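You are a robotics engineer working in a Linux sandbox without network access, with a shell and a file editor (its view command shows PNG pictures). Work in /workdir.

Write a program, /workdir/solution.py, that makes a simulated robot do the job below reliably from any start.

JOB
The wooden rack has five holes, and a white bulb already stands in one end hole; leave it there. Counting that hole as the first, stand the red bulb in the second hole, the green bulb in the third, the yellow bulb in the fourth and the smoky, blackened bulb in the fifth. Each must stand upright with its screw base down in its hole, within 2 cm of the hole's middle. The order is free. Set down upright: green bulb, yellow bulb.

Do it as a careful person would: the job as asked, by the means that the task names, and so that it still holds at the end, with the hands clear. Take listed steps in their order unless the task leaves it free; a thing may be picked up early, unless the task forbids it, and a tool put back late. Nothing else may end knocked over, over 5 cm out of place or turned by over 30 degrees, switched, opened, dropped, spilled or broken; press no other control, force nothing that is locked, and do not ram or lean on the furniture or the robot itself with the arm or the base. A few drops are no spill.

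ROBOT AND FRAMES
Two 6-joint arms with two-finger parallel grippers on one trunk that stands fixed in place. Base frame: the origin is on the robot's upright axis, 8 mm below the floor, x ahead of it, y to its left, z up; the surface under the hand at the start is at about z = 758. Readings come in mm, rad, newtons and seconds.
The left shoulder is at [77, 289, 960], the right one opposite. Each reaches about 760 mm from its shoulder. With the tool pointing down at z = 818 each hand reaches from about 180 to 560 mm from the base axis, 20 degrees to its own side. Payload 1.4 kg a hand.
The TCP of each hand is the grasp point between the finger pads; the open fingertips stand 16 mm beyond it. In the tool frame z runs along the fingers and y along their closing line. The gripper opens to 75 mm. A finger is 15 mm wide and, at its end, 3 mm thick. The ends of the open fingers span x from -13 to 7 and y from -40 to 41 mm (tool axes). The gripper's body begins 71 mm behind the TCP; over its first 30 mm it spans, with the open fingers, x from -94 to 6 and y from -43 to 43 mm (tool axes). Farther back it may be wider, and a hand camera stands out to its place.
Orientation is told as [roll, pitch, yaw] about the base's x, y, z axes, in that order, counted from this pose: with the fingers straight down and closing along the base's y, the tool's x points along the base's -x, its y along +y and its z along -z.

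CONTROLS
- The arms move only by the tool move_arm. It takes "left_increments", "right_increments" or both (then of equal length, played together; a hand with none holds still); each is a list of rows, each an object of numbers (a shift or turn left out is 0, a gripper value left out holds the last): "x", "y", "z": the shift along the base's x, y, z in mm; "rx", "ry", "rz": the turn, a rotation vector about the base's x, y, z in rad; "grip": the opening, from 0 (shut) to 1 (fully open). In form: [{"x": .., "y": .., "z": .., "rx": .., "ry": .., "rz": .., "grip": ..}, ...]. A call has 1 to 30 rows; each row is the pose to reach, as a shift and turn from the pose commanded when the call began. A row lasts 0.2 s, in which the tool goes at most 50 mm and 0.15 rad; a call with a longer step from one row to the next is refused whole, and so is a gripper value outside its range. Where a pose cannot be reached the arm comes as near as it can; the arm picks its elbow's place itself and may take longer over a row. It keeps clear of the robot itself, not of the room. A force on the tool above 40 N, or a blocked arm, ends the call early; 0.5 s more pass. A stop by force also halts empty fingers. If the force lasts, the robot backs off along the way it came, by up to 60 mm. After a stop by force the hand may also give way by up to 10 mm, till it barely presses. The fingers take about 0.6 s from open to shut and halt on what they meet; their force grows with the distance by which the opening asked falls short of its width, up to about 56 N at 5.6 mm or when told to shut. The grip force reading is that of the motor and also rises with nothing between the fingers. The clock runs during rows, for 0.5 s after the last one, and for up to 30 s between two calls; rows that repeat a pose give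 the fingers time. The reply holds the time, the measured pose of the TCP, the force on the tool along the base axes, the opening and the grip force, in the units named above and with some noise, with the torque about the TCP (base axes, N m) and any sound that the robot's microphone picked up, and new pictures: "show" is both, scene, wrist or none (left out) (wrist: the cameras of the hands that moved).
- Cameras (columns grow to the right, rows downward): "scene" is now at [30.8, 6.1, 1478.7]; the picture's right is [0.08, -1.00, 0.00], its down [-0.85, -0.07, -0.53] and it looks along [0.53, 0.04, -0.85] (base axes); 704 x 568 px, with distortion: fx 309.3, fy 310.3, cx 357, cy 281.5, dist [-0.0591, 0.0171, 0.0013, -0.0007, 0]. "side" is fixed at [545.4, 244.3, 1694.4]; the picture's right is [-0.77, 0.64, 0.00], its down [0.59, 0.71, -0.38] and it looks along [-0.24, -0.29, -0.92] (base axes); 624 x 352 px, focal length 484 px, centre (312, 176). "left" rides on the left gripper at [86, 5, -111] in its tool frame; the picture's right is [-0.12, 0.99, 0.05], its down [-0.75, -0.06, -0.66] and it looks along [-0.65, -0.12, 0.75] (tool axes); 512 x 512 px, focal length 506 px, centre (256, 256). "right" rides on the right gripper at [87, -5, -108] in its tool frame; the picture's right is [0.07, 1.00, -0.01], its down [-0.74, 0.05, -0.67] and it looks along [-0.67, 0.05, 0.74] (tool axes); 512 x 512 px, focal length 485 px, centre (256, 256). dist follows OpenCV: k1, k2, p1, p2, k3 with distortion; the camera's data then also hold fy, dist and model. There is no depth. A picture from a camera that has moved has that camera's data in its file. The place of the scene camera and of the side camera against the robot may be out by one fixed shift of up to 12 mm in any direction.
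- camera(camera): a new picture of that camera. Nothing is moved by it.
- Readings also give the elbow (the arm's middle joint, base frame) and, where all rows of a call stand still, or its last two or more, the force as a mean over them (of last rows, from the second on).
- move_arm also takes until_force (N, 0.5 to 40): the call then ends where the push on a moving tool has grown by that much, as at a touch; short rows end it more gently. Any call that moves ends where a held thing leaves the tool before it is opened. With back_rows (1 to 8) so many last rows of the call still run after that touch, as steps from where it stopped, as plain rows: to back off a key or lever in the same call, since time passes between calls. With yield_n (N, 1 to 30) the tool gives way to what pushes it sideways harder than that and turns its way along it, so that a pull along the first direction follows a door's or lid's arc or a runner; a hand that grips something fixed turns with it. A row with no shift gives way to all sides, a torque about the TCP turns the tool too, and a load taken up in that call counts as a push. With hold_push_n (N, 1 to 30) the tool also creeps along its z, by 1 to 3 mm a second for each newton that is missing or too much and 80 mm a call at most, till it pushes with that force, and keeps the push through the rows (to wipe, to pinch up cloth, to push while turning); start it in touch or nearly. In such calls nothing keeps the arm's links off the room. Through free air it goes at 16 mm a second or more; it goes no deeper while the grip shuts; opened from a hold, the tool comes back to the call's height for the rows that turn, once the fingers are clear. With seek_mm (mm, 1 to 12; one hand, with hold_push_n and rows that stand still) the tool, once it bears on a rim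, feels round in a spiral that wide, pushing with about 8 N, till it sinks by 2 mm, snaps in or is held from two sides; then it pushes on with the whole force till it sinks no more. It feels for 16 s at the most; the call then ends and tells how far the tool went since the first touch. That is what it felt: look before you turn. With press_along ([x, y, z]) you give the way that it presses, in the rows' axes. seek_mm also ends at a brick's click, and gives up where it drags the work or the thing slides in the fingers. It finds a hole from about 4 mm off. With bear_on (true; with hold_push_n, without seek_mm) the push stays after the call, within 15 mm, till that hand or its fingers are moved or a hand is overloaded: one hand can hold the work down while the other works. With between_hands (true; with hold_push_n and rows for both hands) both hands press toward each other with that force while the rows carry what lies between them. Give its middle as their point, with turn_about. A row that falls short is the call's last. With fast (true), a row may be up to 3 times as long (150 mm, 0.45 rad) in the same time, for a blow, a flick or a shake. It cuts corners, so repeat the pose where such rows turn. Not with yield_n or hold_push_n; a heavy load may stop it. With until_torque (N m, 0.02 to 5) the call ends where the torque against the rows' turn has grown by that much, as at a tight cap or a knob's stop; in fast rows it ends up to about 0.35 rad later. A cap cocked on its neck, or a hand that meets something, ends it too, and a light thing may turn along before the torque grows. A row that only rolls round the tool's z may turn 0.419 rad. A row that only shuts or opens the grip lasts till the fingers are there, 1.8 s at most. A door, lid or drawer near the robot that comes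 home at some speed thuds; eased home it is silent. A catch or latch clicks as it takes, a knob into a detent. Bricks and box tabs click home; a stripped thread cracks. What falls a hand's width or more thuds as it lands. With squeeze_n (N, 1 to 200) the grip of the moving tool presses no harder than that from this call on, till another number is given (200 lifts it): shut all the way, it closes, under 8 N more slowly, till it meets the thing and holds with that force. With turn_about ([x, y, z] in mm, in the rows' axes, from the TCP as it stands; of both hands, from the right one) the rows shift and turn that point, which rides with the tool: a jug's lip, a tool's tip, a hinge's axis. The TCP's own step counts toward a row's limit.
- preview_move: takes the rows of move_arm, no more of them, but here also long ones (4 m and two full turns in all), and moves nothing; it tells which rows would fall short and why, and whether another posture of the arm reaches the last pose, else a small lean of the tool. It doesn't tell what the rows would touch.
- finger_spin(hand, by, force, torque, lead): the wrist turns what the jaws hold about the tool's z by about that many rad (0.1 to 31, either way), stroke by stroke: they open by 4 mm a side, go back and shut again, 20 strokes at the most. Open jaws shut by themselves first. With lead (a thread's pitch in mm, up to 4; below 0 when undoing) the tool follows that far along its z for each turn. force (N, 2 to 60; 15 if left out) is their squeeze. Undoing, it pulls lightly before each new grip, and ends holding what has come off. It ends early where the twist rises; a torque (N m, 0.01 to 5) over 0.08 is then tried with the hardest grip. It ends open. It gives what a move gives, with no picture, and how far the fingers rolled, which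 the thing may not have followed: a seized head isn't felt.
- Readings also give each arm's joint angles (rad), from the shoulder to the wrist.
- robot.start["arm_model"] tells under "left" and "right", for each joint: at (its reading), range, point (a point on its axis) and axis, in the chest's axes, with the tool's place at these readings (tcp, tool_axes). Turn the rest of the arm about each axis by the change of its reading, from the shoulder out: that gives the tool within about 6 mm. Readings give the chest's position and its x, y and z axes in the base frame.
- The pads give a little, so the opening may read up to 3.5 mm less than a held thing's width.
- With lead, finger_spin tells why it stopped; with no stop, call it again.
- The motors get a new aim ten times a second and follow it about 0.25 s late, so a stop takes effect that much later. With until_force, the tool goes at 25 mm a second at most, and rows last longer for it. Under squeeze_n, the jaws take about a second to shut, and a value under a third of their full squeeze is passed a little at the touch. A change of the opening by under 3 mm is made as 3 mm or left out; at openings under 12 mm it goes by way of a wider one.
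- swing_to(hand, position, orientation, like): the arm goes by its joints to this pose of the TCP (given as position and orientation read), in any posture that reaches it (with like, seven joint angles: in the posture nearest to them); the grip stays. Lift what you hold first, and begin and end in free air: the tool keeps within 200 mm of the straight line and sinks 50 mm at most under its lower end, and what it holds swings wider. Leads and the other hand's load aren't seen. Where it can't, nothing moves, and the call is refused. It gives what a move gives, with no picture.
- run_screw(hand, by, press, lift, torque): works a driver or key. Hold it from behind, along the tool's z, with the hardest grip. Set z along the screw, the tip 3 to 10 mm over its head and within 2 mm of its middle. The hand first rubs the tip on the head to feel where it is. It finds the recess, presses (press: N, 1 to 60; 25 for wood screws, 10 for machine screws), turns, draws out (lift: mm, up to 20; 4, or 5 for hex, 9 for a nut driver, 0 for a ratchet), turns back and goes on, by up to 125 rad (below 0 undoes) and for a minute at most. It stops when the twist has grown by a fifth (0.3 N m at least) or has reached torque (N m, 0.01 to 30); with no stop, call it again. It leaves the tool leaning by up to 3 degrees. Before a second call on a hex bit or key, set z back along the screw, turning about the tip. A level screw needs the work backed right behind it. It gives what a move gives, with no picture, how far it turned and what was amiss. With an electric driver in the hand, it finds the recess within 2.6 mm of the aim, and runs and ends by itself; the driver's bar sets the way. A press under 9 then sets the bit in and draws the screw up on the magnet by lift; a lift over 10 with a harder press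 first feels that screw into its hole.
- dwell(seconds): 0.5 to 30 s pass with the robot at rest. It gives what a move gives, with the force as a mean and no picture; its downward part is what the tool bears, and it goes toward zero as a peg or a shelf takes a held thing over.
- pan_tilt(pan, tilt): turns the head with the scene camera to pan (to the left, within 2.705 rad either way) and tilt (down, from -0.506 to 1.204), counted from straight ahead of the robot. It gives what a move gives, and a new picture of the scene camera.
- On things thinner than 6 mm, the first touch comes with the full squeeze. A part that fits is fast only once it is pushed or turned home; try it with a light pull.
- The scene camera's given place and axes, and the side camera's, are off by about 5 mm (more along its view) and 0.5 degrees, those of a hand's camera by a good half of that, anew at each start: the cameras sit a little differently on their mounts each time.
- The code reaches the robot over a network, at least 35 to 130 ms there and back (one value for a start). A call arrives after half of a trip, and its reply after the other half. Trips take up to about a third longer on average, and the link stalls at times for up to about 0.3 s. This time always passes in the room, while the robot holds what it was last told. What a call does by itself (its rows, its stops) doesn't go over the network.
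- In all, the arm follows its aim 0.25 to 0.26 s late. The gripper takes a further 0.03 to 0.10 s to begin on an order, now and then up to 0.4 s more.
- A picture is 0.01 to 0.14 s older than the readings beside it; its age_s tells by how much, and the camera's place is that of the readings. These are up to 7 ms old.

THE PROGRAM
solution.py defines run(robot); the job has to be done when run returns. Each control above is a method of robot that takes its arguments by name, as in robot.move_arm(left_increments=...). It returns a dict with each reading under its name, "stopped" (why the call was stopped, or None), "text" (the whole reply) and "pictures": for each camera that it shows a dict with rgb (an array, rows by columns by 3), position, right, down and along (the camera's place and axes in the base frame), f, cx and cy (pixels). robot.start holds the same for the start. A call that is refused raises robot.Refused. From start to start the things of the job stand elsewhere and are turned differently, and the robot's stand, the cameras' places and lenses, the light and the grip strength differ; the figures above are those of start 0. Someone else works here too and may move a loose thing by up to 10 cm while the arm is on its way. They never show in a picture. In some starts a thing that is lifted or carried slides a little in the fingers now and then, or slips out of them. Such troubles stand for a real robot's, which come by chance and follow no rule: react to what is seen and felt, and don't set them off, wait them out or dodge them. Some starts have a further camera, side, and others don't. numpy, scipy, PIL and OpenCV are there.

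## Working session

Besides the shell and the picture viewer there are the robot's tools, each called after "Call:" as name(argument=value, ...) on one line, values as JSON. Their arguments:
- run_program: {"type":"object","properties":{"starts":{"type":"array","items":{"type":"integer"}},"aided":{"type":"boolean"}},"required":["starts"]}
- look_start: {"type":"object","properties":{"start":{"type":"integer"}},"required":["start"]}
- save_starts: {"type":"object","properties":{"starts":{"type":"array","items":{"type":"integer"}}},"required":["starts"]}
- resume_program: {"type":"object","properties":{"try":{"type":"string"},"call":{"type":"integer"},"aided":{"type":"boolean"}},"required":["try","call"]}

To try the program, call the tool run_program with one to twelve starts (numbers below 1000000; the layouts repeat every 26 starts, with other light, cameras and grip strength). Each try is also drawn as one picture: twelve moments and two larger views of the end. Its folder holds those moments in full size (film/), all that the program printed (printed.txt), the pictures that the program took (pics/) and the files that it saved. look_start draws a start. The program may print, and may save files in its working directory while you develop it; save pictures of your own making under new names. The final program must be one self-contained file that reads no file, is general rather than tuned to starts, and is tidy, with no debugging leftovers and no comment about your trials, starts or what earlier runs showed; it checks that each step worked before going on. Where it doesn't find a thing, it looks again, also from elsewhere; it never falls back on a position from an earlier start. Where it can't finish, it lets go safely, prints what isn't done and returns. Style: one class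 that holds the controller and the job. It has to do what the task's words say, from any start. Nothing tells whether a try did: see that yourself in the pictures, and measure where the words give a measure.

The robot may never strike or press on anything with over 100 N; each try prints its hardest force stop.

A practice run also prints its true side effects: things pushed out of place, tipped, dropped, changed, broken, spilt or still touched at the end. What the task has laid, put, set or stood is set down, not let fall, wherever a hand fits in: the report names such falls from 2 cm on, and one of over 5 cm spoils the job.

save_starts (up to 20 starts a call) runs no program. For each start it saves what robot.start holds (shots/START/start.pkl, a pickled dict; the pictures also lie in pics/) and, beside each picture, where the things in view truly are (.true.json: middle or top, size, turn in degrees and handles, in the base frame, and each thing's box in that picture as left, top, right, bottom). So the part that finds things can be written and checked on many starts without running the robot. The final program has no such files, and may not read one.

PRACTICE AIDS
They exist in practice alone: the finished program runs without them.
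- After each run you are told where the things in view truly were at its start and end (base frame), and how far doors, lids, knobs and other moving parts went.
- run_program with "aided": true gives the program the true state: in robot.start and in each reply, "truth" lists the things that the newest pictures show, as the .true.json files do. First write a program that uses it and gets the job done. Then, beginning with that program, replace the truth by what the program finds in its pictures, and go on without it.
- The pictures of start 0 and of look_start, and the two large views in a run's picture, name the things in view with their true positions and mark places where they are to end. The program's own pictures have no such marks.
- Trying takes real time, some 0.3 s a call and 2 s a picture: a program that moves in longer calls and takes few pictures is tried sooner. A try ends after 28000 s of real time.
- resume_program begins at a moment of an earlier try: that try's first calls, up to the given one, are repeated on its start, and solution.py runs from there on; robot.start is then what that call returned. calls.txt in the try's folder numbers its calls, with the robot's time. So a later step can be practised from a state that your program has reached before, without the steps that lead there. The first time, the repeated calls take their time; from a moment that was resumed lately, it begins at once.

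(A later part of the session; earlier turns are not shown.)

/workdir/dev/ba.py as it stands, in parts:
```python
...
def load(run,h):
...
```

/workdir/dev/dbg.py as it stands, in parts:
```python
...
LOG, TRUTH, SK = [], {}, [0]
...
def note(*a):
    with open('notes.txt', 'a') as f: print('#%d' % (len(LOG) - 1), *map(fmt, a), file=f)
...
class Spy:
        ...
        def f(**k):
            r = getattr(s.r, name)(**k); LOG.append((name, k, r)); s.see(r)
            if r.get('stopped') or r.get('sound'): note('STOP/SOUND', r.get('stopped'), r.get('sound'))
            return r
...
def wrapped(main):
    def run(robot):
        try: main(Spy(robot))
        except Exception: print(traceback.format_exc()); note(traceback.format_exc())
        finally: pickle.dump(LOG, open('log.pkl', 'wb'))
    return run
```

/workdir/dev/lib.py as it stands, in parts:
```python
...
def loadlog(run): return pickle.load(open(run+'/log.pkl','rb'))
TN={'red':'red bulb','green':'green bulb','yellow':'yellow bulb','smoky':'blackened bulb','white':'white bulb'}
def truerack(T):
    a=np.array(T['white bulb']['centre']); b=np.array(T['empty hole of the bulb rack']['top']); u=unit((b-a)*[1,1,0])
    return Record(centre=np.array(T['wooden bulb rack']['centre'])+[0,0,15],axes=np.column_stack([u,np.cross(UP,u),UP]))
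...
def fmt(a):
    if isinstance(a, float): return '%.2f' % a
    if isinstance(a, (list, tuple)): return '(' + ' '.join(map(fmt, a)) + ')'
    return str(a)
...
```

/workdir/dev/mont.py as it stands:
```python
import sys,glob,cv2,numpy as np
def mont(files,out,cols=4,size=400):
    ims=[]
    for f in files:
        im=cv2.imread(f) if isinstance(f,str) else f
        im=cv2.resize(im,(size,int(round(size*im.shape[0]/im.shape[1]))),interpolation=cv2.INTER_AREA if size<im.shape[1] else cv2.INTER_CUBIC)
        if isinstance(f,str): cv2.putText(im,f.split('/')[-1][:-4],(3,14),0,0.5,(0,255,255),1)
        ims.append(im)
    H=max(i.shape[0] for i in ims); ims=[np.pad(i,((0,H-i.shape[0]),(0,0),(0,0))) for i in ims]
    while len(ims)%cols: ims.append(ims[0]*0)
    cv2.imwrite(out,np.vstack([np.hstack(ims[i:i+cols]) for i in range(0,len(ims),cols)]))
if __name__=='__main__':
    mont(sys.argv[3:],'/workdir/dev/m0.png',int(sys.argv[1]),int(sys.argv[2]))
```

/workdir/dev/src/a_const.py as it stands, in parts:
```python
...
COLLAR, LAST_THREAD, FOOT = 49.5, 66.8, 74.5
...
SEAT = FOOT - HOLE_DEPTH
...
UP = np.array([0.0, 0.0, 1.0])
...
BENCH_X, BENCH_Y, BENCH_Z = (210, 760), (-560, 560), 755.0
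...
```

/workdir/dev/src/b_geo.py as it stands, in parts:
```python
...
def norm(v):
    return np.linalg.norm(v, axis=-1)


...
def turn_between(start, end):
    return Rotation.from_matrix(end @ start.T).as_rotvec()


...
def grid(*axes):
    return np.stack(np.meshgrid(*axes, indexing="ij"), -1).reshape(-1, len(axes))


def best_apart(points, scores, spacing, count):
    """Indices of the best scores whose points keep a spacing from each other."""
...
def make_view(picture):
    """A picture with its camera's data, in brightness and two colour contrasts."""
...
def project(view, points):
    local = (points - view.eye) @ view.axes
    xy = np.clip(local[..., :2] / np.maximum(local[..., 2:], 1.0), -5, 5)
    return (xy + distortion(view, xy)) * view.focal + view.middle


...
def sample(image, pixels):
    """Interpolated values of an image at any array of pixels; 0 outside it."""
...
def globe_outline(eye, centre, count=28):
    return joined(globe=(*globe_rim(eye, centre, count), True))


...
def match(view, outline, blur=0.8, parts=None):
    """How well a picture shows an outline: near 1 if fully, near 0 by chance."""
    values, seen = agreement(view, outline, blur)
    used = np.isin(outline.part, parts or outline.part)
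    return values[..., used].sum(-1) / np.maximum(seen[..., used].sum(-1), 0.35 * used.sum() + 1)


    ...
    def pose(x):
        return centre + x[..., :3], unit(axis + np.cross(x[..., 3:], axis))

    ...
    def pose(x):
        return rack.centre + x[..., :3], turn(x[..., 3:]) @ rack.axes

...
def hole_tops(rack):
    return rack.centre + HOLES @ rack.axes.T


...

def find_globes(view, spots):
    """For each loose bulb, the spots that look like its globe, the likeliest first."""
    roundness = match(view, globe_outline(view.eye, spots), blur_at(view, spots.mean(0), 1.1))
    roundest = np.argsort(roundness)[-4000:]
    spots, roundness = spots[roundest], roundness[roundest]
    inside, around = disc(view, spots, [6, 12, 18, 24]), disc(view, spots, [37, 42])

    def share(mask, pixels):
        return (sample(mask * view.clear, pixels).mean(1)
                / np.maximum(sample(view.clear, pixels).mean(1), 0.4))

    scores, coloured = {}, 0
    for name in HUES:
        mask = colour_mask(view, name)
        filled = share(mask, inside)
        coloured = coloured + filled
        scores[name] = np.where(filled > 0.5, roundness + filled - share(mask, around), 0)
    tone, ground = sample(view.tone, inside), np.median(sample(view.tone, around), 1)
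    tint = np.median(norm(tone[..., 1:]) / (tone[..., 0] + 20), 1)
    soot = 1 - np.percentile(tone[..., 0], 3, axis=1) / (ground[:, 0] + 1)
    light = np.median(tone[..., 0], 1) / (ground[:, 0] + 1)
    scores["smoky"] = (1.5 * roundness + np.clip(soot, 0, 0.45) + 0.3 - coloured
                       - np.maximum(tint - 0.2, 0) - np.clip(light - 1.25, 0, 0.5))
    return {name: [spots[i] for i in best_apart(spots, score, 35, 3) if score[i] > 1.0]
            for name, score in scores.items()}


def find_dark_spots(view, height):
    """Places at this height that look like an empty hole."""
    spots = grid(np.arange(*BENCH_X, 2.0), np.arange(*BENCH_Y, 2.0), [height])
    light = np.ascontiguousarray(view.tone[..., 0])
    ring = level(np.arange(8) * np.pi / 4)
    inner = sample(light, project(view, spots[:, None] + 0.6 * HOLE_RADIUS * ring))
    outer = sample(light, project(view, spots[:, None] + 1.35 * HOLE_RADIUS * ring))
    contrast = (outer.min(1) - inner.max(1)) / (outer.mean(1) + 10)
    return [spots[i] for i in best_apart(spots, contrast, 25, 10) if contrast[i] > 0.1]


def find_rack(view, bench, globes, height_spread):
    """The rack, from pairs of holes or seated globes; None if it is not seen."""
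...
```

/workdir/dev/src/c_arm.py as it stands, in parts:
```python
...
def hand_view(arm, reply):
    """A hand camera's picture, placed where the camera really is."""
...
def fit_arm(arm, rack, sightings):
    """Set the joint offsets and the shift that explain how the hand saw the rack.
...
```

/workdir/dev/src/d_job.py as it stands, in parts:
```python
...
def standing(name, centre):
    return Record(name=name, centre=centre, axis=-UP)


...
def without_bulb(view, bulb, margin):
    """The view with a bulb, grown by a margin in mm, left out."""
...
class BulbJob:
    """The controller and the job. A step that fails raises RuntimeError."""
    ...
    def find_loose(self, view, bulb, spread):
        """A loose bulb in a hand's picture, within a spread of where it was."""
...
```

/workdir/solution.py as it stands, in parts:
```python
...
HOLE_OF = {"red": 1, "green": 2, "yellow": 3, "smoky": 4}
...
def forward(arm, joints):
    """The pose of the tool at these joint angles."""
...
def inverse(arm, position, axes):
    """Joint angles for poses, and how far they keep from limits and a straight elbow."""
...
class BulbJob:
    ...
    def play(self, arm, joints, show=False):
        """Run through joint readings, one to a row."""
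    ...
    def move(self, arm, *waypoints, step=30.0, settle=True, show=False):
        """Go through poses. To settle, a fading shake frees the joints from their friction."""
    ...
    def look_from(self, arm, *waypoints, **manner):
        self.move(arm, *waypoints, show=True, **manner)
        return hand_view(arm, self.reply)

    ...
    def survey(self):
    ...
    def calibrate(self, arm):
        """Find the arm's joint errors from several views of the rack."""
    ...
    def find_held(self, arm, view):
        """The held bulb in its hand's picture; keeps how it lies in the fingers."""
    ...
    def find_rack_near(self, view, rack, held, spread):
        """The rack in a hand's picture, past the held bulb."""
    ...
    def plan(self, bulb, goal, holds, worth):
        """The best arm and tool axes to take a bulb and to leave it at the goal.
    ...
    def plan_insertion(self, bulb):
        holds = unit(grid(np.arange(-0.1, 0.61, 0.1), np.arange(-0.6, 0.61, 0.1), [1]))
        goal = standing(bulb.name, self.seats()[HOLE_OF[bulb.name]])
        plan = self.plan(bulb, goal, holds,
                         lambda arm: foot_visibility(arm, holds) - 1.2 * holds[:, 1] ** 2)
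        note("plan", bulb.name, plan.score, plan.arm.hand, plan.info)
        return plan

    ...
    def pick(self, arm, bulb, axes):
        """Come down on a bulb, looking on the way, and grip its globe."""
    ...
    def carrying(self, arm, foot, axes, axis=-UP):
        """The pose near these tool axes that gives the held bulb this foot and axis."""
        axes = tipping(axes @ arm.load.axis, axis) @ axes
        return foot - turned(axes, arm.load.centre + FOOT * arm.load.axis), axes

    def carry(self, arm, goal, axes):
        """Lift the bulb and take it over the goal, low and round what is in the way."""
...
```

```bash
cd /workdir && cat > dev/t_head.py <<'EOF'
from lib import *
SP=grid(np.arange(*BENCH_X, 3.0), np.arange(*BENCH_Y, 3.0), [FOOT])
for run in sorted(glob.glob('runs/00[279]_*')):
    log=loadlog(run); r=[x[2] for x in log if x[0]=='pan_tilt'][0]; T={t['name']:t for t in r['truth']}
    t0=time.time(); v=make_view(r['pictures']['scene']); G=find_globes(v,SP+BENCH_Z*UP); t1=time.time(); rack=find_rack(v,BENCH_Z,G,30); t2=time.time(); tr=truerack(T)
    if rack is None: print(run,'none'); continue
    b=rack.centre[2]-30; G=find_globes(without_bulb(v,standing('w',hole_tops(rack)[0]+SEAT*UP),0),SP+b*UP); off=rack.centre-tr.centre
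    print(run,'%.1f %.1f'%(t1-t0,t2-t1),off,np.degrees(turn_between(tr.axes,rack.axes))[2:],'%.2f'%rack.match,*[fmt((len(g),g[0]-T[TN[n]]['centre']-[0,0,22.5]-off)) if g else 'NONE' for n,g in G.items()],fmt([match(v,globe_outline(v.eye,g)) for g in G['smoky']]))
EOF
cat > dev/t_bulb.py <<'EOF'
from lib import *
import lib
D=pickle.load(open('dev/obs.pkl','rb')); ims=[]
for run in sorted(glob.glob('runs/007_*')):
    log=loadlog(run); J=BulbJob(Record(start=log[0][2]))
    for h,names in (('right',['yellow','smoky','smoky']),('left',['green','red'])):
        arm=J.arms[h=='right']; R=[x[2] for x in log[1:] if h in x[2].get('pictures',{})]
        _,obs,rack,tr=D[run,h]; e=fit_arm(arm,tr,[obs[i] for i in (0,2,4,5)]); J.rack=tr; J.bench=tr.centre[2]-30
        lib.note=lambda a,n,f: print(n[0],fmt([(norm(x[0]),x[2]) for x in f]),end=' ')
        for n,x in zip(names,R[6:]):
            T={t['name']:t for t in x['truth']}; c=np.array(T[TN[n]]['centre'])+[0,0,22.5]; t0=time.time()
            try: J.find_loose(hand_view(arm,x),standing(n,c),120)
            except RuntimeError: print('FAIL',end=' ')
    print(run[-2:],'%.1fs'%(time.time()-t0))
EOF
python dev/t_head.py; python dev/t_bulb.py
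```

```text
runs/002_start0 0.7 0.3 [-0.2  6.3  0.4] [0.2] 0.72 (1 [-0.8  2.7  0. ]) (1 [-0.8  1.7  0. ]) (1 [ 1.2 -0.3  0. ]) (3 [ 0.2 -2.3  0. ]) (0.57 0.32 0.23)
runs/002_start11 0.6 0.4 [ 1.2  3.8 -4.8] [-0.] 0.71 (1 [-1.2 -0.8  1. ]) (1 [2.8 0.2 1. ]) (1 [-0.2  0.2  1. ]) (3 [ 1.8 -2.8  1. ]) (0.43 0.25 0.21)
runs/007_start11 0.6 0.3 [ 1.4  3.6 -5.1] [-0.] 0.72 (1 [ 1.6 -0.6  1. ]) (1 [2.6 0.4 1. ]) (1 [-0.4  0.4  1. ]) (3 [-1.4 -2.6  1. ]) (0.41 0.24 0.20)
runs/007_start27 0.5 0.4 [ 8.1 -5.8  4.1] [0.3] 0.71 (1 [-1.1 -0.2  1. ]) (1 [0.9 0.8 1. ]) (1 [-0.1 -1.2  1. ]) (3 [134.9 711.8   1. ]) (0.22 0.27 0.24)
runs/007_start28 0.5 0.4 [14.5  2.2 -2.5] [0.6] 0.70 (1 [0.5 0.8 0. ]) (1 [-0.5 -2.2  0. ]) (1 [ 1.5 -2.2  0. ]) (3 [ 1.5 -0.2  0. ]) (0.40 0.23 0.21)
runs/007_start29 0.5 0.4 [-3.6 -4.1 15.3] [0.2] 0.79 (1 [-2.4  0.1  0. ]) (1 [-1.4 -0.9  0. ]) (1 [0.6 0.1 0. ]) (3 [-0.4  0.1  0. ]) (0.43 0.21 0.21)
runs/007_start30 0.5 0.3 [-3.5  6.1  3.4] [-0.1] 0.70 (1 [0.5 0.9 0. ]) (1 [1.5 1.9 0. ]) (1 [-1.5 -1.1  0. ]) (3 [-2.5 -0.1  0. ]) (0.51 0.27 0.22)
runs/007_start31 0.6 0.4 [-9.1 -4.3 -3.7] [-0.2] 0.72 (1 [0.1 2.3 1. ]) (1 [ 2.1 -1.7  1. ]) (1 [0.1 0.3 1. ]) (3 [-0.9  0.3  1. ]) (0.58 0.25 0.22)
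runs/007_start32 0.5 0.3 [ -3.1 -15.4   1.9] [-0.4] 0.72 (1 [2.1 0.4 1. ]) (1 [1.1 1.4 1. ]) (1 [0.1 0.4 1. ]) (3 [1.1 1.4 1. ]) (0.54 0.21 0.24)
runs/007_start33 0.5 0.3 [-9.6  4.8  4.1] [-0.3] 0.67 (1 [2.6 1.2 0. ]) (1 [-0.4 -0.8  0. ]) (1 [ 1.6 -0.8  0. ]) (3 [-0.4  0.2  0. ]) (0.41 0.34 0.33)
runs/009_start0 0.6 0.3 [-1.9  6.7  2.7] [0.2] 0.72 (1 [-2.1  2.3  0. ]) (1 [0.9 1.3 0. ]) (1 [-0.1 -0.7  0. ]) (3 [ 1.9 -2.7  0. ]) (0.56 0.23 0.32)
runs/009_start2 0.5 0.3 [-2.3  4.5 -1.6] [-0.2] 0.77 (1 [2.3 1.5 0. ]) (1 [ 1.3 -1.5  0. ]) (1 [0.3 1.5 0. ]) (3 [0.3 0.5 0. ]) (0.46 0.19 0.25)
runs/009_start6 0.5 0.3 [ 4.9 -6.5  2.5] [0.6] 0.67 (1 [-2.9 -2.5  1. ]) (1 [ 2.1 -1.5  1. ]) (1 [1.1 0.5 1. ]) (3 [ 2.1 -1.5  1. ]) (0.47 0.24 0.24)
y ((12.00 0.65) (35.97 0.23) (35.47 0.32)) s ((12.37 0.53) (135.56 0.07) (121.08 0.10)) s ((10.63 0.57) (26.07 0.21) (141.02 0.11)) g ((0.53 0.61) (30.43 0.33) (41.02 0.12)) r ((1.59 0.67) (42.77 0.25) (35.86 0.14)) 11 0.6s
y ((4.18 0.70) (42.49 0.34) (35.75 0.20)) s ((5.15 0.53) (108.93 0.30) (93.87 0.10)) s ((2.63 0.45) (70.76 0.26) (87.10 0.15)) g ((1.82 0.55) (26.81 0.25) (42.87 0.30)) r ((5.11 0.67) (26.56 0.25) (48.04 0.13)) 27 0.6s
y ((3.19 0.64) (40.40 0.15)) s ((6.48 0.43) (103.12 0.06) (44.74 0.16)) s ((7.64 0.45) (34.32 0.19) (102.33 0.08)) g ((3.07 0.65) (29.50 0.32) (37.47 0.15)) r ((4.70 0.68) (32.67 0.25) (42.40 0.12)) 28 0.6s
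y ((2.98 0.67) (40.27 0.14) (30.65 0.32)) s ((2.91 0.51) (134.40 0.06) (34.82 0.17)) s ((3.20 0.57) (34.38 0.23) (76.10 0.08)) g ((4.26 0.65) (29.44 0.29) (45.20 0.19)) r ((6.23 0.67) (29.36 0.29) (42.77 0.11)) 29 0.6s
y ((2.30 0.67) (35.72 0.35) (39.88 0.16)) s ((5.68 0.51) (45.23 0.26) (142.97 0.20)) s ((5.99 0.48) (39.50 0.24) (98.04 0.11)) g ((0.59 0.66) (33.37 0.30) (38.66 0.21)) r ((4.72 0.68) (28.96 0.17) (44.01 0.28)) 30 0.6s
y ((1.49 0.67) (40.71 0.22) (36.92 0.35)) s ((3.22 0.49) (35.54 0.42) (123.57 0.18)) s ((4.29 0.43) (38.17 0.26) (137.30 0.12)) g ((2.87 0.65) (36.34 0.27) (36.13 0.21)) r ((4.49 0.65) (33.23 0.28) (38.68 0.14)) 31 0.6s
y ((2.47 0.70) (36.17 0.18) (38.24 0.36)) s ((4.11 0.56) (107.03 0.25) (137.80 0.04)) s ((3.78 0.57) (45.55 0.20) (98.07 0.18)) g ((4.18 0.68) (34.73 0.27) (42.05 0.15)) r ((7.67 0.68) (23.97 0.26) (45.85 0.15)) 32 0.7s
y ((2.05 0.67) (35.38 0.33) (43.90 0.19)) s ((127.09 0.24) (2.26 0.46) (72.41 0.17)) s ((1.34 0.43) (110.22 0.14) (74.60 0.11)) g ((2.21 0.63) (19.40 0.20) (46.56 0.27)) r ((3.79 0.68) (32.51 0.28) (39.10 0.15)) 33 0.6s
```

```bash
cd /workdir && cat > dev/t_crop.py <<'EOF'
from lib import *
ims=[]
for run in sorted(glob.glob('runs/00[79]_*')):
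    log=loadlog(run); r=[x[2] for x in log if x[0]=='pan_tilt'][0]; T={t['name']:t for t in r['truth']}
    v=make_view(r['pictures']['scene']); u=project(v,np.array(T[TN['smoky']]['centre'])).astype(int)
    ims.append(v.rgb[u[1]-35:u[1]+35,u[0]-35:u[0]+35,::-1].astype(np.uint8))
    if run.endswith('27'): cv2.imwrite('dev/m1.png',cv2.resize(v.rgb[100:460,60:660,::-1].astype(np.uint8),None,fx=2.5,fy=2.5,interpolation=cv2.INTER_CUBIC))
mont(ims,'dev/m0.png',6,250)
cv2.imwrite('dev/m0.png',np.vstack([cv2.imread('dev/m0.png'),cv2.imread('dev/m1.png')]))
EOF
python dev/t_crop.py
```

```text
(no output)
```

View /workdir/dev/m0.png

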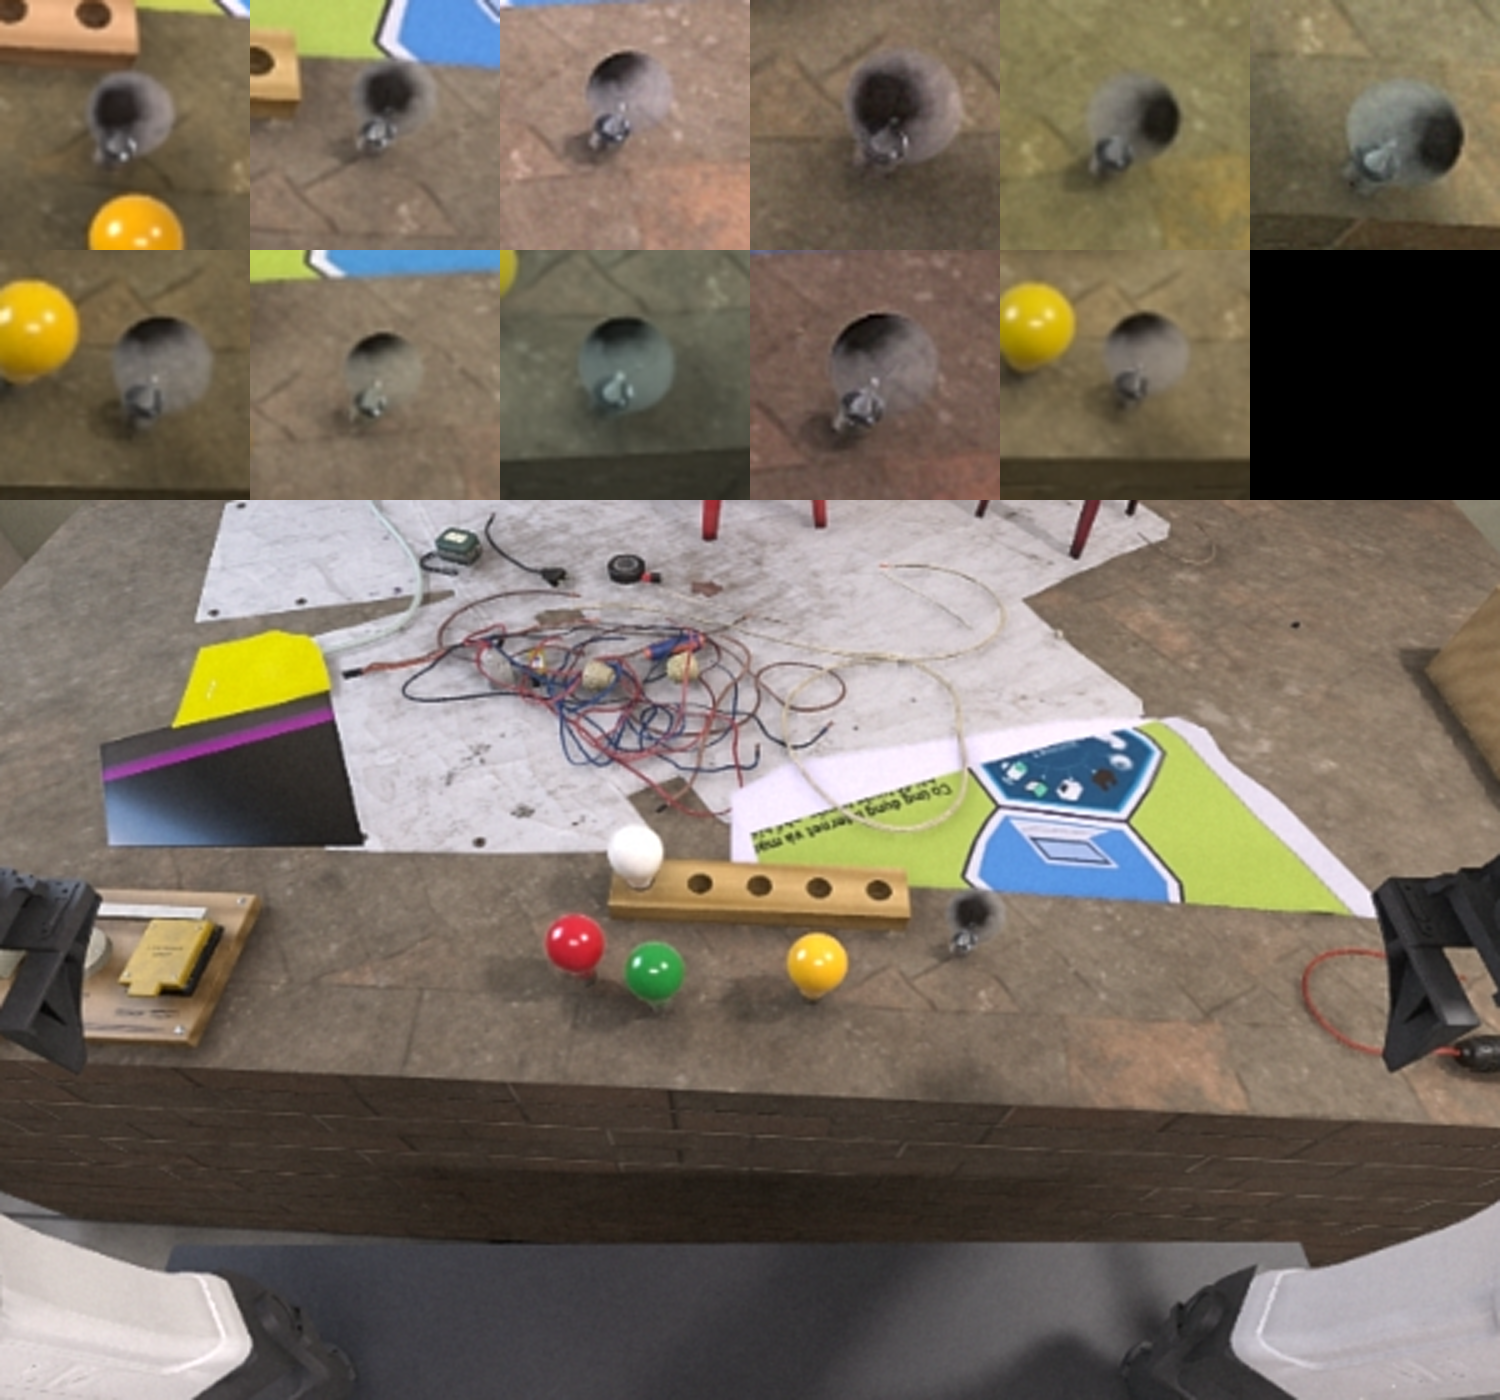

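```bash
cd /workdir && python - <<'EOF'
s=open('dev/src/b_geo.py').read()
i=s.index('    tone, ground = sample(view.tone, inside)'); j=s.index('def find_dark_spots')
s=s[:i]+'''    scores["smoky"] = 1.5 * roundness + smokiness(view, inside, around) - coloured
    global SC; SC = [(spots[i], scores["smoky"][i], roundness[i], *[f[i] for f in FE]) for i in best_apart(spots, scores["smoky"], 35, 3)]
    return {name: [spots[i] for i in best_apart(spots, score, 35, 3) if score[i] > 0.7]
            for name, score in scores.items()}


'''+s[j:]
s=s.replace('''def find_globes(''','''def smokiness(view, inside, around):
    """How much discs look like smoky glass: evenly grey, with a patch of soot."""
    glass, ground = sample(view.tone, inside), sample(view.tone, around)
    light = np.median(ground[..., 0], 1) + 10
    tint = np.median(glass[..., 1:], 1)
    soot = 1 - np.percentile(glass[..., 0], 4, 1) / (np.percentile(ground[..., 0], 20, 1) + 1)
    greyer = (np.percentile(ground[..., 2], 30, 1) - tint[:, 1]) / light
    mottled = norm(glass[..., 1:] - tint[:, None]).mean(1) / light
    contrast = np.abs(np.log((np.percentile(glass[..., 0], 70, 1) + 10) / light))
    global FE; FE = soot, greyer, mottled, contrast, norm(tint) / light
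    return (np.clip(1.5 * soot, 0, 0.45) + np.clip(5 * greyer, 0, 0.35) - 3 * np.maximum(mottled - 0.05, 0)
            - np.clip(contrast - 0.3, 0, 0.3) - np.maximum(norm(tint) / light - 0.2, 0))


def find_globes(''')
open('dev/src/b_geo.py','w').write(s)
EOF
cat > dev/t_smoky.py <<'EOF'
from lib import *
import lib
SP=grid(np.arange(*BENCH_X, 3.0), np.arange(*BENCH_Y, 3.0), [FOOT])
for run in sorted(glob.glob('runs/00[279]_*')):
    log=loadlog(run); r=[x[2] for x in log if x[0]=='pan_tilt'][0]; T={t['name']:t for t in r['truth']}
    v=make_view(r['pictures']['scene']); c=np.array(T[TN['smoky']]['centre'])+[0,0,22.5]; find_globes(v,SP+(c[2]-FOOT)*UP)
    print(run[-8:],*[fmt((int(norm(x[0]-c)),*map(float,x[1:]))) for x in lib.SC])
EOF
python dev/t_smoky.py; python dev/t_bulb.py | sed 's/[ygr] (([^s]*))//g'
```

```text
2_start0 (4 1.67 0.58 0.49 0.16 0.04 0.17 0.13) (347 0.95 0.65 -0.69 0.13 0.06 0.68 0.25) (106 0.94 0.14 0.33 0.06 0.04 0.18 0.17)
_start11 (1 1.44 0.43 0.58 0.28 0.03 0.18 0.11) (314 0.98 0.63 -0.85 0.20 0.05 0.69 0.02) (313 0.93 0.25 0.24 0.05 0.02 0.14 0.28)
_start11 (1 1.41 0.41 0.58 0.27 0.04 0.22 0.11) (314 1.00 0.64 -0.87 0.20 0.05 0.68 0.02) (314 0.92 0.25 0.25 0.05 0.02 0.14 0.28)
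_start27 (10 1.10 0.20 0.66 0.09 0.04 0.15 0.07) (255 1.00 0.22 0.28 0.05 0.02 0.18 0.21) (397 0.95 0.20 0.22 0.07 0.02 0.19 0.18)
_start28 (16 1.44 0.42 0.67 0.19 0.03 0.02 0.09) (324 1.09 0.21 0.29 0.07 0.04 0.23 0.22) (585 1.01 0.23 0.21 0.08 0.02 0.19 0.15)
_start29 (10 1.49 0.46 0.60 0.15 0.04 0.10 0.11) (502 0.96 0.17 0.31 0.07 0.08 0.05 0.11) (370 0.80 0.58 -0.90 0.11 0.09 0.76 0.19)
_start30 (4 1.52 0.48 0.74 0.29 0.02 0.12 0.09) (259 1.12 0.28 0.32 0.11 0.03 0.29 0.30) (555 1.00 0.16 0.33 0.08 0.06 0.00 0.08)
_start31 (10 1.71 0.60 0.56 0.23 0.03 0.03 0.05) (584 1.00 0.19 0.29 0.07 0.07 0.01 0.11) (354 0.88 0.21 0.35 0.08 0.08 0.20 0.32)
_start32 (17 1.65 0.57 0.44 0.25 0.03 0.21 0.12) (130 1.09 0.28 0.26 0.08 0.02 0.21 0.28) (337 0.99 0.66 -0.91 0.20 0.07 0.81 0.09)
_start33 (7 1.40 0.40 0.60 0.09 0.04 0.10 0.16) (240 1.26 0.35 0.32 0.07 0.01 0.34 0.20) (356 1.19 0.33 0.27 0.06 0.02 0.25 0.20)
9_start0 (4 1.67 0.58 0.49 0.16 0.04 0.18 0.13) (106 0.97 0.14 0.34 0.06 0.04 0.18 0.17) (347 0.94 0.65 -0.72 0.14 0.06 0.69 0.25)
9_start2 (7 1.49 0.46 0.60 0.18 0.03 0.13 0.12) (451 1.09 0.70 -1.11 0.14 0.05 0.87 0.18) (561 0.91 0.18 0.34 0.11 0.10 0.19 0.16)
9_start6 (14 1.49 0.46 0.61 0.22 0.03 0.05 0.15) (136 1.18 0.34 0.26 0.10 0.02 0.23 0.27) (478 0.81 0.23 0.15 0.06 0.02 0.15 0.25)
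 s ((12.37 0.53) (21.81 0.20) (55.44 0.20)) s ((10.63 0.57) (26.07 0.21) (119.86 0.03))  11 0.6s
 s ((5.15 0.53) (40.37 0.23) (31.01 0.21)) s ((2.63 0.45) (29.20 0.21) (45.79 0.24))  27 0.6s
 s ((6.48 0.43) (44.74 0.16) (40.96 0.14)) s ((7.64 0.45) (34.32 0.19) (49.36 0.19))  28 0.6s
 s ((2.91 0.51) (34.82 0.17) (33.04 0.16)) s ((3.20 0.57) (34.38 0.23) (119.74 0.18))  29 0.7s
 s ((5.68 0.51) (39.93 0.14) (45.23 0.26)) s ((5.99 0.48) (38.14 0.23) (38.19 0.09))  30 0.6s
 s ((3.22 0.49) (36.41 0.23) (41.39 0.18)) s ((4.29 0.43) (37.49 0.28) (41.48 0.11))  31 0.6s
 s ((4.11 0.56) (39.51 0.17) (34.24 0.16)) s ((3.78 0.57) (45.55 0.20) (125.49 0.08))  32 0.6s
 s ((133.23 0.23) (118.47 0.05) (111.43 -0.00)) FAIL s ((8.06 0.34) (9.79 0.34) (47.56 0.20))  33 0.7s
```

```bash
cd /workdir && python - <<'EOF'
s=open('dev/src/b_geo.py').read()
s=s.replace("np.clip(1.5 * soot, 0, 0.45) + np.clip(5 * greyer, 0, 0.35)","np.clip(2 * soot - 0.3, -0.3, 0.7) + np.clip(2.5 * greyer, 0, 0.4)")
s=s.replace('''    roundest = np.argsort(roundness)[-4000:]
''','''    roundest = np.argsort(roundness)[-4000:]
    roundest = roundest[best_apart(spots[roundest], roundness[roundest], 9, 400)]
''')
s=s.replace("best_apart(spots, score, 35, 3) if score[i] > 0.7","best_apart(spots, score, 20, 5) if score[i] > 0.5")
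open('dev/src/b_geo.py','w').write(s)
EOF
python dev/t_smoky.py; python dev/t_bulb.py | sed 's/[ygr] (([^s]*))//g'
```

```text
2_start0 (4 1.93 0.58 0.49 0.16 0.04 0.17 0.13) (185 0.69 0.14 0.52 0.05 0.09 0.03 0.39) (105 0.69 0.14 0.33 0.04 0.03 0.16 0.17)
_start11 (1 1.74 0.43 0.58 0.28 0.03 0.18 0.11) (314 0.73 0.63 -0.85 0.20 0.05 0.69 0.02) (310 0.60 0.26 0.25 0.04 0.03 0.16 0.28)
_start11 (1 1.71 0.41 0.58 0.27 0.04 0.22 0.11) (314 0.75 0.64 -0.87 0.20 0.05 0.68 0.02) (310 0.60 0.26 0.25 0.04 0.03 0.16 0.28)
_start27 (8 1.28 0.19 0.68 0.12 0.04 0.15 0.08) (251 0.68 0.26 0.26 0.04 0.02 0.18 0.22) (388 0.65 0.25 0.24 0.04 0.02 0.23 0.18)
_start28 (16 1.74 0.42 0.67 0.19 0.03 0.02 0.09) (197 0.90 0.15 0.45 0.07 0.04 0.15 0.29) (473 0.88 0.21 0.43 -0.16 0.03 0.18 0.21)
_start29 (10 1.77 0.46 0.60 0.15 0.04 0.10 0.11) (540 0.82 0.22 0.40 -0.01 0.01 0.01 0.10) (408 0.70 0.22 0.34 -0.01 0.02 0.05 0.13)
_start30 (4 1.82 0.48 0.74 0.29 0.02 0.12 0.09) (259 0.94 0.28 0.32 0.11 0.03 0.29 0.30) (557 0.73 0.16 0.33 0.07 0.06 0.03 0.07)
_start31 (10 2.01 0.60 0.56 0.23 0.03 0.03 0.05) (386 0.83 0.22 0.52 -0.20 0.04 0.01 0.41) (469 0.81 0.15 0.45 -0.16 0.05 0.22 0.22)
_start32 (17 1.84 0.57 0.44 0.25 0.03 0.21 0.12) (337 0.74 0.66 -0.91 0.20 0.07 0.81 0.09) (134 0.73 0.29 0.23 0.09 0.02 0.19 0.28)
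_start33 (7 1.53 0.40 0.60 0.09 0.04 0.10 0.16) (240 0.99 0.35 0.32 0.07 0.01 0.34 0.20) (356 0.89 0.33 0.27 0.06 0.02 0.25 0.20)
9_start0 (4 1.95 0.58 0.49 0.16 0.04 0.18 0.13) (105 0.72 0.15 0.35 0.04 0.03 0.16 0.17) (185 0.72 0.15 0.54 0.05 0.08 0.02 0.39)
9_start2 (7 1.79 0.46 0.60 0.18 0.03 0.13 0.12) (297 0.82 0.18 0.53 0.01 0.11 0.19 0.21) (451 0.78 0.70 -1.11 0.14 0.05 0.87 0.18)
9_start6 (14 1.79 0.46 0.61 0.22 0.03 0.05 0.15) (136 0.90 0.34 0.26 0.10 0.02 0.23 0.27) (373 0.74 0.24 0.38 -0.17 0.03 0.12 0.29)
 s ((55.44 0.20) (12.37 0.53) (10.47 0.30) (32.55 0.21) (107.43 0.33)) s ((10.63 0.57) (10.72 0.31) (36.55 0.25) (30.48 0.23) (90.58 0.13))  11 0.9s
 s ((5.15 0.53) (23.13 0.27) (14.54 0.23) (38.89 0.17) (56.73 0.19)) s ((2.63 0.45) (29.20 0.21) (29.28 0.22) (48.42 0.29) (67.63 0.19))  27 0.9s
 s ((6.48 0.43) (44.74 0.16) (25.61 0.13) (17.65 0.22) (44.39 0.16)) s ((7.64 0.45) (7.64 0.44) (34.32 0.19) (32.09 0.21) (49.36 0.19))  28 0.7s
 s ((2.91 0.51) (14.08 0.27) (33.03 0.14) (43.90 0.17) (150.73 0.17)) s ((3.20 0.57) (3.29 0.57) (20.61 0.24) (41.73 0.18) (24.18 0.04))  29 0.9s
 s ((5.68 0.51) (26.89 0.16) (45.23 0.26) (32.66 0.19) (25.95 0.15)) s ((5.99 0.48) (17.17 0.28) (30.02 0.22) (51.74 0.22) (44.39 0.19))  30 1.0s
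 s ((3.22 0.49) (21.36 0.23) (20.94 0.19) (49.69 0.22) (44.36 0.27)) s ((4.29 0.43) (12.27 0.29) (38.17 0.26) (20.59 0.29) (22.12 0.22))  31 1.1s
 s ((65.82 0.15) (25.69 0.15) (4.11 0.56) (25.64 0.09) (34.67 0.16)) s ((3.78 0.57) (45.55 0.20) (17.17 0.28) (30.59 0.23) (103.56 0.19))  32 0.9s
 s ((108.81 0.16) (68.31 0.10) (99.67 0.01) (83.53 0.16) (69.82 0.17)) FAIL s ((1.34 0.43) (126.99 0.02) (76.41 0.22) (146.10 0.13) (116.38 0.02))  33 0.7s
```

```bash
cd /workdir && python - <<'EOF'
s=open('dev/src/b_geo.py').read()
s=s.replace('''    scores["smoky"] = 1.5 * roundness + smokiness(view, inside, around) - coloured
''','''    # From close by, the rim of the smoky glass tells more than its shade.
    far = np.minimum(0.55 * norm(spots - view.eye) / view.focal[0], 1)
    scores["smoky"] = 1.5 * roundness + far * smokiness(view, inside, around) + 0.6 * (1 - far) - coloured
''')
open('dev/src/b_geo.py','w').write(s)
EOF
python dev/t_bulb.py | sed 's/[ygr] (([^s]*))//g'
cat > dev/x3.py <<'EOF'
def main(robot):
    J = BulbJob(robot); J.survey(); rng = np.random.default_rng(int(J.bench * 10)); name = ['smoky', 'red', 'green'][int(TRUTH['red bulb']['centre'][0]) % 3]
    arm = J.plan_insertion(J.bulbs[name]).arm; J.calibrate(arm); J.arms = [arm]
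    bulb = J.bulbs[name]; plan = J.plan_insertion(bulb)
    J.pick(arm, bulb, plan.take)
    view = J.carry(arm, plan.goal.centre, plan.leave)
    rack = J.rack
    def foot():
        p, R = J.pose(arm); return p + R @ (arm.load.centre + FOOT * arm.load.axis) - hole
    for trial in range(20):
        held = J.find_held(arm, view); rack = J.find_rack_near(view, rack, held, 15); hole = hole_tops(rack)[HOLE_OF[name]]
        off = np.r_[rng.uniform(-2.5, 2.5, 2), 0] * (trial > 3); bias = np.zeros(3); res = []
        axes = J.carrying(arm, hole, plan.leave)[1]
        for k in range(4):
            J.move(arm, J.carrying(arm, hole + off + (7 + 2 * (k == 0)) * UP + bias, axes), step=6)
            q = inverse(arm, *arm.command)[0]
            p, R = forward(arm, q + arm.offsets + np.outer([0, 1e-3], np.eye(7)[1])); way = np.diff(p + R @ (arm.load.centre + FOOT * arm.load.axis), axis=0)[0] * 1e3
            f = foot(); land = f - way * f[2] / way[2]; res.append(f - off)
            want = off + 6 * way / way[2]
            if norm(land - off) < 0.5 and f[2] > 2.5: break
            bias = bias + (want - f) * (1 if k == 0 else 0.6) + 2 * UP * (k == 0)
        J.play(arm, q + np.outer(np.linspace(0.015, 0.024 + (f[2] + 6) / -way[2], 8), np.eye(7)[1]), show=trial < 4)
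        g = foot()
        note('RES', 'IN ' if g[2] < -3.5 else 'out', off[:2], 'land', land[:2], 'end', g, '|', *res, TRUTH[TN[name]]['tilt'], np.array(TRUTH['wooden bulb rack']['centre']))
        J.play(arm, q + np.outer(np.linspace(0.015, -0.024, 4), np.eye(7)[1]))
        view = J.look_from(arm, J.carrying(arm, hole + bias * [1, 1, 0] + 24 * UP, axes), step=6)
run = wrapped(main)
EOF
cat dev/src/*.py dev/dbg.py dev/x3.py > solution.py
```

```text
 s ((12.37 0.53) (10.47 0.30) (45.93 0.21) (107.43 0.33) (98.93 0.37)) s ((10.63 0.57) (10.72 0.31) (36.55 0.25) (30.48 0.23) (90.58 0.13))  11 0.9s
 s ((5.15 0.53) (23.13 0.27) (14.54 0.23) (116.13 0.21) (96.45 0.11)) s ((2.63 0.45) (29.20 0.21) (29.28 0.22) (48.42 0.29) (67.63 0.19))  27 0.9s
 s ((6.48 0.43) (44.74 0.16) (17.65 0.22) (25.61 0.13) (79.85 0.12)) s ((7.64 0.45) (7.64 0.44) (32.09 0.21) (34.32 0.19) (49.36 0.19))  28 0.8s
 s ((2.91 0.51) (14.08 0.27) (43.90 0.17) (28.04 0.19) (150.73 0.17)) s ((3.20 0.57) (20.61 0.24) (3.29 0.57) (41.73 0.18) (125.86 0.09))  29 1.1s
 s ((5.68 0.51) (45.23 0.26) (17.82 0.25) (26.89 0.16) (19.00 0.18)) s ((5.99 0.48) (17.17 0.28) (52.51 0.22) (30.02 0.22) (24.86 0.19))  30 0.8s
 s ((3.22 0.49) (35.54 0.42) (52.78 0.26) (41.39 0.18) (26.78 0.22)) s ((4.29 0.43) (12.27 0.29) (38.17 0.26) (20.59 0.29) (22.12 0.22))  31 0.9s
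 s ((4.11 0.56) (24.04 0.19) (65.82 0.15) (25.69 0.15) (34.67 0.16)) s ((3.78 0.57) (17.17 0.28) (45.55 0.20) (14.48 0.33) (103.56 0.19))  32 0.8s
 s ((2.26 0.46) (108.81 0.16) (39.47 0.19) (68.31 0.10) (91.76 0.13)) s ((1.34 0.43) (1.81 0.42) (34.15 0.18) (76.41 0.22) (126.99 0.02))  33 0.7s
```

Call:
run_program(starts=[0,2,6,11], aided=true)

```text
start 0: the program ran to its end; ended at 411 s after 149 calls; force stops 0; side effects: red bulb is still touched; picture: runs/010_start0/film.png
truly, at the start (base frame, mm): red bulb middle [307.0, 280.0, 810.0], turned -74.0 degrees; wooden bulb rack middle [504.0, -15.0, 773.0], turned -84.0 degrees; green bulb middle [373.0, 122.0, 810.0], turned -7.0 degrees; yellow bulb middle [398.0, -77.0, 810.0], turned -87.0 degrees; blackened bulb middle [324.0, -171.0, 810.0], turned 79.0 degrees; empty hole of the bulb rack top [517.0, -151.0, 766.0], turned -84.0 degrees; white bulb middle [491.0, 120.0, 818.0], turned -27.0 degrees; taped-off cord end middle [659.0, 122.0, 761.0], turned 98.0 degrees
truly, at the end (base frame, mm): red bulb middle [500.0, 50.0, 857.0], turned -103.0 degrees; wooden bulb rack middle [504.0, -15.0, 773.0], turned -84.0 degrees; green bulb middle [373.0, 122.0, 810.0], turned -7.0 degrees; yellow bulb middle [398.0, -77.0, 810.0], turned -87.0 degrees; blackened bulb middle [324.0, -171.0, 810.0], turned 79.0 degrees; empty hole of the bulb rack top [517.0, -150.0, 766.0], turned -84.0 degrees; white bulb middle [490.0, 120.0, 818.0], turned -27.0 degrees; long red wire middle [782.0, 177.0, 770.0]; taped brown cord middle [852.0, 70.0, 762.0]; thin blue wire middle [812.0, 235.0, 766.0]; long blue wire end middle [845.0, -54.0, 759.0], turned -8.0 degrees; pale red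 wire middle [831.0, 212.0, 766.0]; looped blue wire middle [852.0, 176.0, 761.0]; red holder tail middle [454.0, -675.0, 763.0]; short blue wire middle [839.0, 218.0, 772.0]; bright blue wire middle [827.0, 239.0, 768.0]
truly, parts that move: test clamp lid turns from 0 (shut) to 100 (open) degrees: -0 at the start, -0 to -0 on the way, -0 at the end

start 2: the program ran to its end; ended at 376 s after 135 calls; force stops 0; side effects: blackened bulb is still touched; picture: runs/010_start2/film.png
truly, at the start (base frame, mm): red bulb middle [345.0, 265.0, 801.0], turned -98.0 degrees; wooden bulb rack middle [512.0, 49.0, 764.0], turned -83.0 degrees; green bulb middle [388.0, 148.0, 801.0], turned -178.0 degrees; yellow bulb middle [410.0, -5.0, 801.0], turned -84.0 degrees; blackened bulb middle [452.0, -259.0, 801.0], turned 110.0 degrees; empty hole of the bulb rack top [527.0, -86.0, 757.0], turned -83.0 degrees; white bulb middle [496.0, 184.0, 809.0], turned 167.0 degrees
truly, at the end (base frame, mm): red bulb middle [345.0, 265.0, 801.0], turned -98.0 degrees; wooden bulb rack middle [510.0, 49.0, 764.0], turned -84.0 degrees; green bulb middle [388.0, 148.0, 801.0], turned -178.0 degrees; yellow bulb middle [410.0, -5.0, 801.0], turned -84.0 degrees; blackened bulb middle [528.0, -83.0, 849.0], turned 127.0 degrees; empty hole of the bulb rack top [524.0, -86.0, 757.0], turned -84.0 degrees; white bulb middle [496.0, 184.0, 809.0], turned 166.0 degrees; white banner offcut middle [781.0, -168.0, 750.0], its own corners [[582.0, 107.0, 750.0], [883.0, -471.0, 750.0], [935.0, -445.0, 750.0], [772.0, 49.0, 752.0]], 100% lying open; green printed banner middle [698.0, -253.0, 750.0], its own corners [[570.0, 67.0, 750.0], [617.0, -671.0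, 750.0], [937.0, -477.0, 751.0], [799.0, -187.0, 751.0]], 100% lying open; test clamp lid middle [344.0, 682.0, 786.0], turned to -0.0 degrees (shut 0.0, open 100.0); taped-off cord end middle [664.0, 209.0, 754.0], turned -32.0 degrees; short blue wire end middle [805.0, 90.0, 751.0], turned -32.0 degrees; long blue wire end middle [845.0, 11.0, 751.0], turned -28.0 degrees; taped brown cord middle [859.0, 167.0, 754.0]; long red wire middle [794.0, 261.0, 761.0]
truly, parts that move: test clamp lid turns from 0 (shut) to 100 (open) degrees: -0 at the start, -0 to -0 on the way, -0 at the end

start 6: the program ran to its end; ended at 397 s after 144 calls; force stops 0; side effects: red bulb is still touched; picture: runs/010_start6/film.png
truly, at the start (base frame, mm): red bulb middle [436.0, 241.0, 794.0], turned -89.0 degrees; wooden bulb rack middle [592.0, -51.0, 758.0], turned -91.0 degrees; green bulb middle [476.0, 0.0, 794.0], turned 83.0 degrees; yellow bulb middle [423.0, -119.0, 794.0], turned 86.0 degrees; blackened bulb middle [398.0, -198.0, 794.0], turned 86.0 degrees; empty hole of the bulb rack top [590.0, -187.0, 751.0], turned -91.0 degrees; white bulb middle [594.0, 85.0, 803.0], turned -144.0 degrees; test clamp lid middle [474.0, 581.0, 779.0], turned to -0.0 degrees (shut 0.0, open 100.0)
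truly, at the end (base frame, mm): red bulb middle [596.0, 16.0, 849.0], turned -100.0 degrees; wooden bulb rack middle [595.0, -50.0, 758.0], turned -89.0 degrees; green bulb middle [476.0, 0.0, 794.0], turned 83.0 degrees; yellow bulb middle [423.0, -119.0, 794.0], turned 86.0 degrees; blackened bulb middle [398.0, -198.0, 794.0], turned 86.0 degrees; empty hole of the bulb rack top [598.0, -186.0, 751.0], turned -89.0 degrees; white bulb middle [590.0, 84.0, 803.0], turned -143.0 degrees; taped-off cord end middle [735.0, 52.0, 747.0], turned 3.0 degrees; long red wire middle [873.0, 112.0, 754.0]; thin blue wire middle [894.0, 177.0, 751.0]; taped brown cord middle [932.0, 1.0, 748.0]; long blue wire end middle [908.0, -124.0, 744.0], turned -15.0 degrees; looped blue wire middle [929.0, 116.0, 746.0]; short blue wire middle [920.0, 158.0, 757.0]; bright blue wire middle [909.0, 180.0, 752.0]; pale red wire middle [922.0, 163.0, 751.0]
truly, parts that move: test clamp lid turns from 0 (shut) to 100 (open) degrees: -0 at the start, -0 to -0 on the way, -0 at the end

start 11: the program ran to its end; ended at 30 s after 7 calls; force stops 0; side effects: none; picture: runs/010_start11/film.png
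truly, at the start (base frame, mm): red bulb middle [474.0, 232.0, 807.0], turned 3.0 degrees; wooden bulb rack middle [535.0, -53.0, 771.0], turned -94.0 degrees; green bulb middle [374.0, 63.0, 807.0], turned 4.0 degrees; yellow bulb middle [311.0, -183.0, 807.0], turned 89.0 degrees; blackened bulb middle [408.0, -192.0, 807.0], turned 173.0 degrees; empty hole of the bulb rack top [525.0, -188.0, 764.0], turned -94.0 degrees; white bulb middle [545.0, 83.0, 816.0], turned -3.0 degrees; test clamp lid middle [452.0, 585.0, 792.0], turned to -0.0 degrees (shut 0.0, open 100.0)
truly, at the end (base frame, mm): red bulb middle [474.0, 232.0, 807.0], turned 3.0 degrees; wooden bulb rack middle [535.0, -53.0, 771.0], turned -94.0 degrees; green bulb middle [374.0, 63.0, 807.0], turned 4.0 degrees; yellow bulb middle [311.0, -183.0, 807.0], turned 89.0 degrees; blackened bulb middle [408.0, -192.0, 807.0], turned 173.0 degrees; empty hole of the bulb rack top [525.0, -188.0, 764.0], turned -94.0 degrees; white bulb middle [545.0, 83.0, 816.0], turned -3.0 degrees; test clamp lid middle [452.0, 585.0, 792.0], turned to -0.0 degrees (shut 0.0, open 100.0); white banner offcut middle [739.0, -326.0, 756.0], its own corners [[589.0, -22.0, 756.0], [788.0, -642.0, 756.0], [843.0, -626.0, 756.0], [766.0, -111.0, 757.0]], 100% lying open; green printed banner middle [643.0, -397.0, 756.0], its own corners [[570.0, -59.0, 756.0], [492.0, -795.0, 756.0], [841.0, -657.0, 757.0], [753.0, -349.0, 757.0]], 100% lying open; taped-off cord end middle [711.0, 54.0, 760.0], turned -30.0 degrees; short blue wire end middle [806.0, -76.0, 757.0], turned -42.0 degrees; long blue wire end middle [833.0, -161.0, 757.0], turned -38.0 degrees
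truly, parts that move: test clamp lid turns from 0 (shut) to 100 (open) degrees: -0 at the start, -0 to -0 on the way, -0 at the end
Traceback (most recent call last):
  File "solution.py", line 1050, in run
    try: main(Spy(robot))
         ~~~~^^^^^^^^^^^^
  File "solution.py", line 1056, in main
    arm = J.plan_insertion(J.bulbs[name]).arm; J.calibrate(arm); J.arms = [arm]
                                               ~~~~~~~~~~~^^^^^
  File "solution.py", line 823, in calibrate
    raise RuntimeError(f"the {arm.hand} hand's views of the rack disagree")
RuntimeError: the right hand's views of the rack disagree
```

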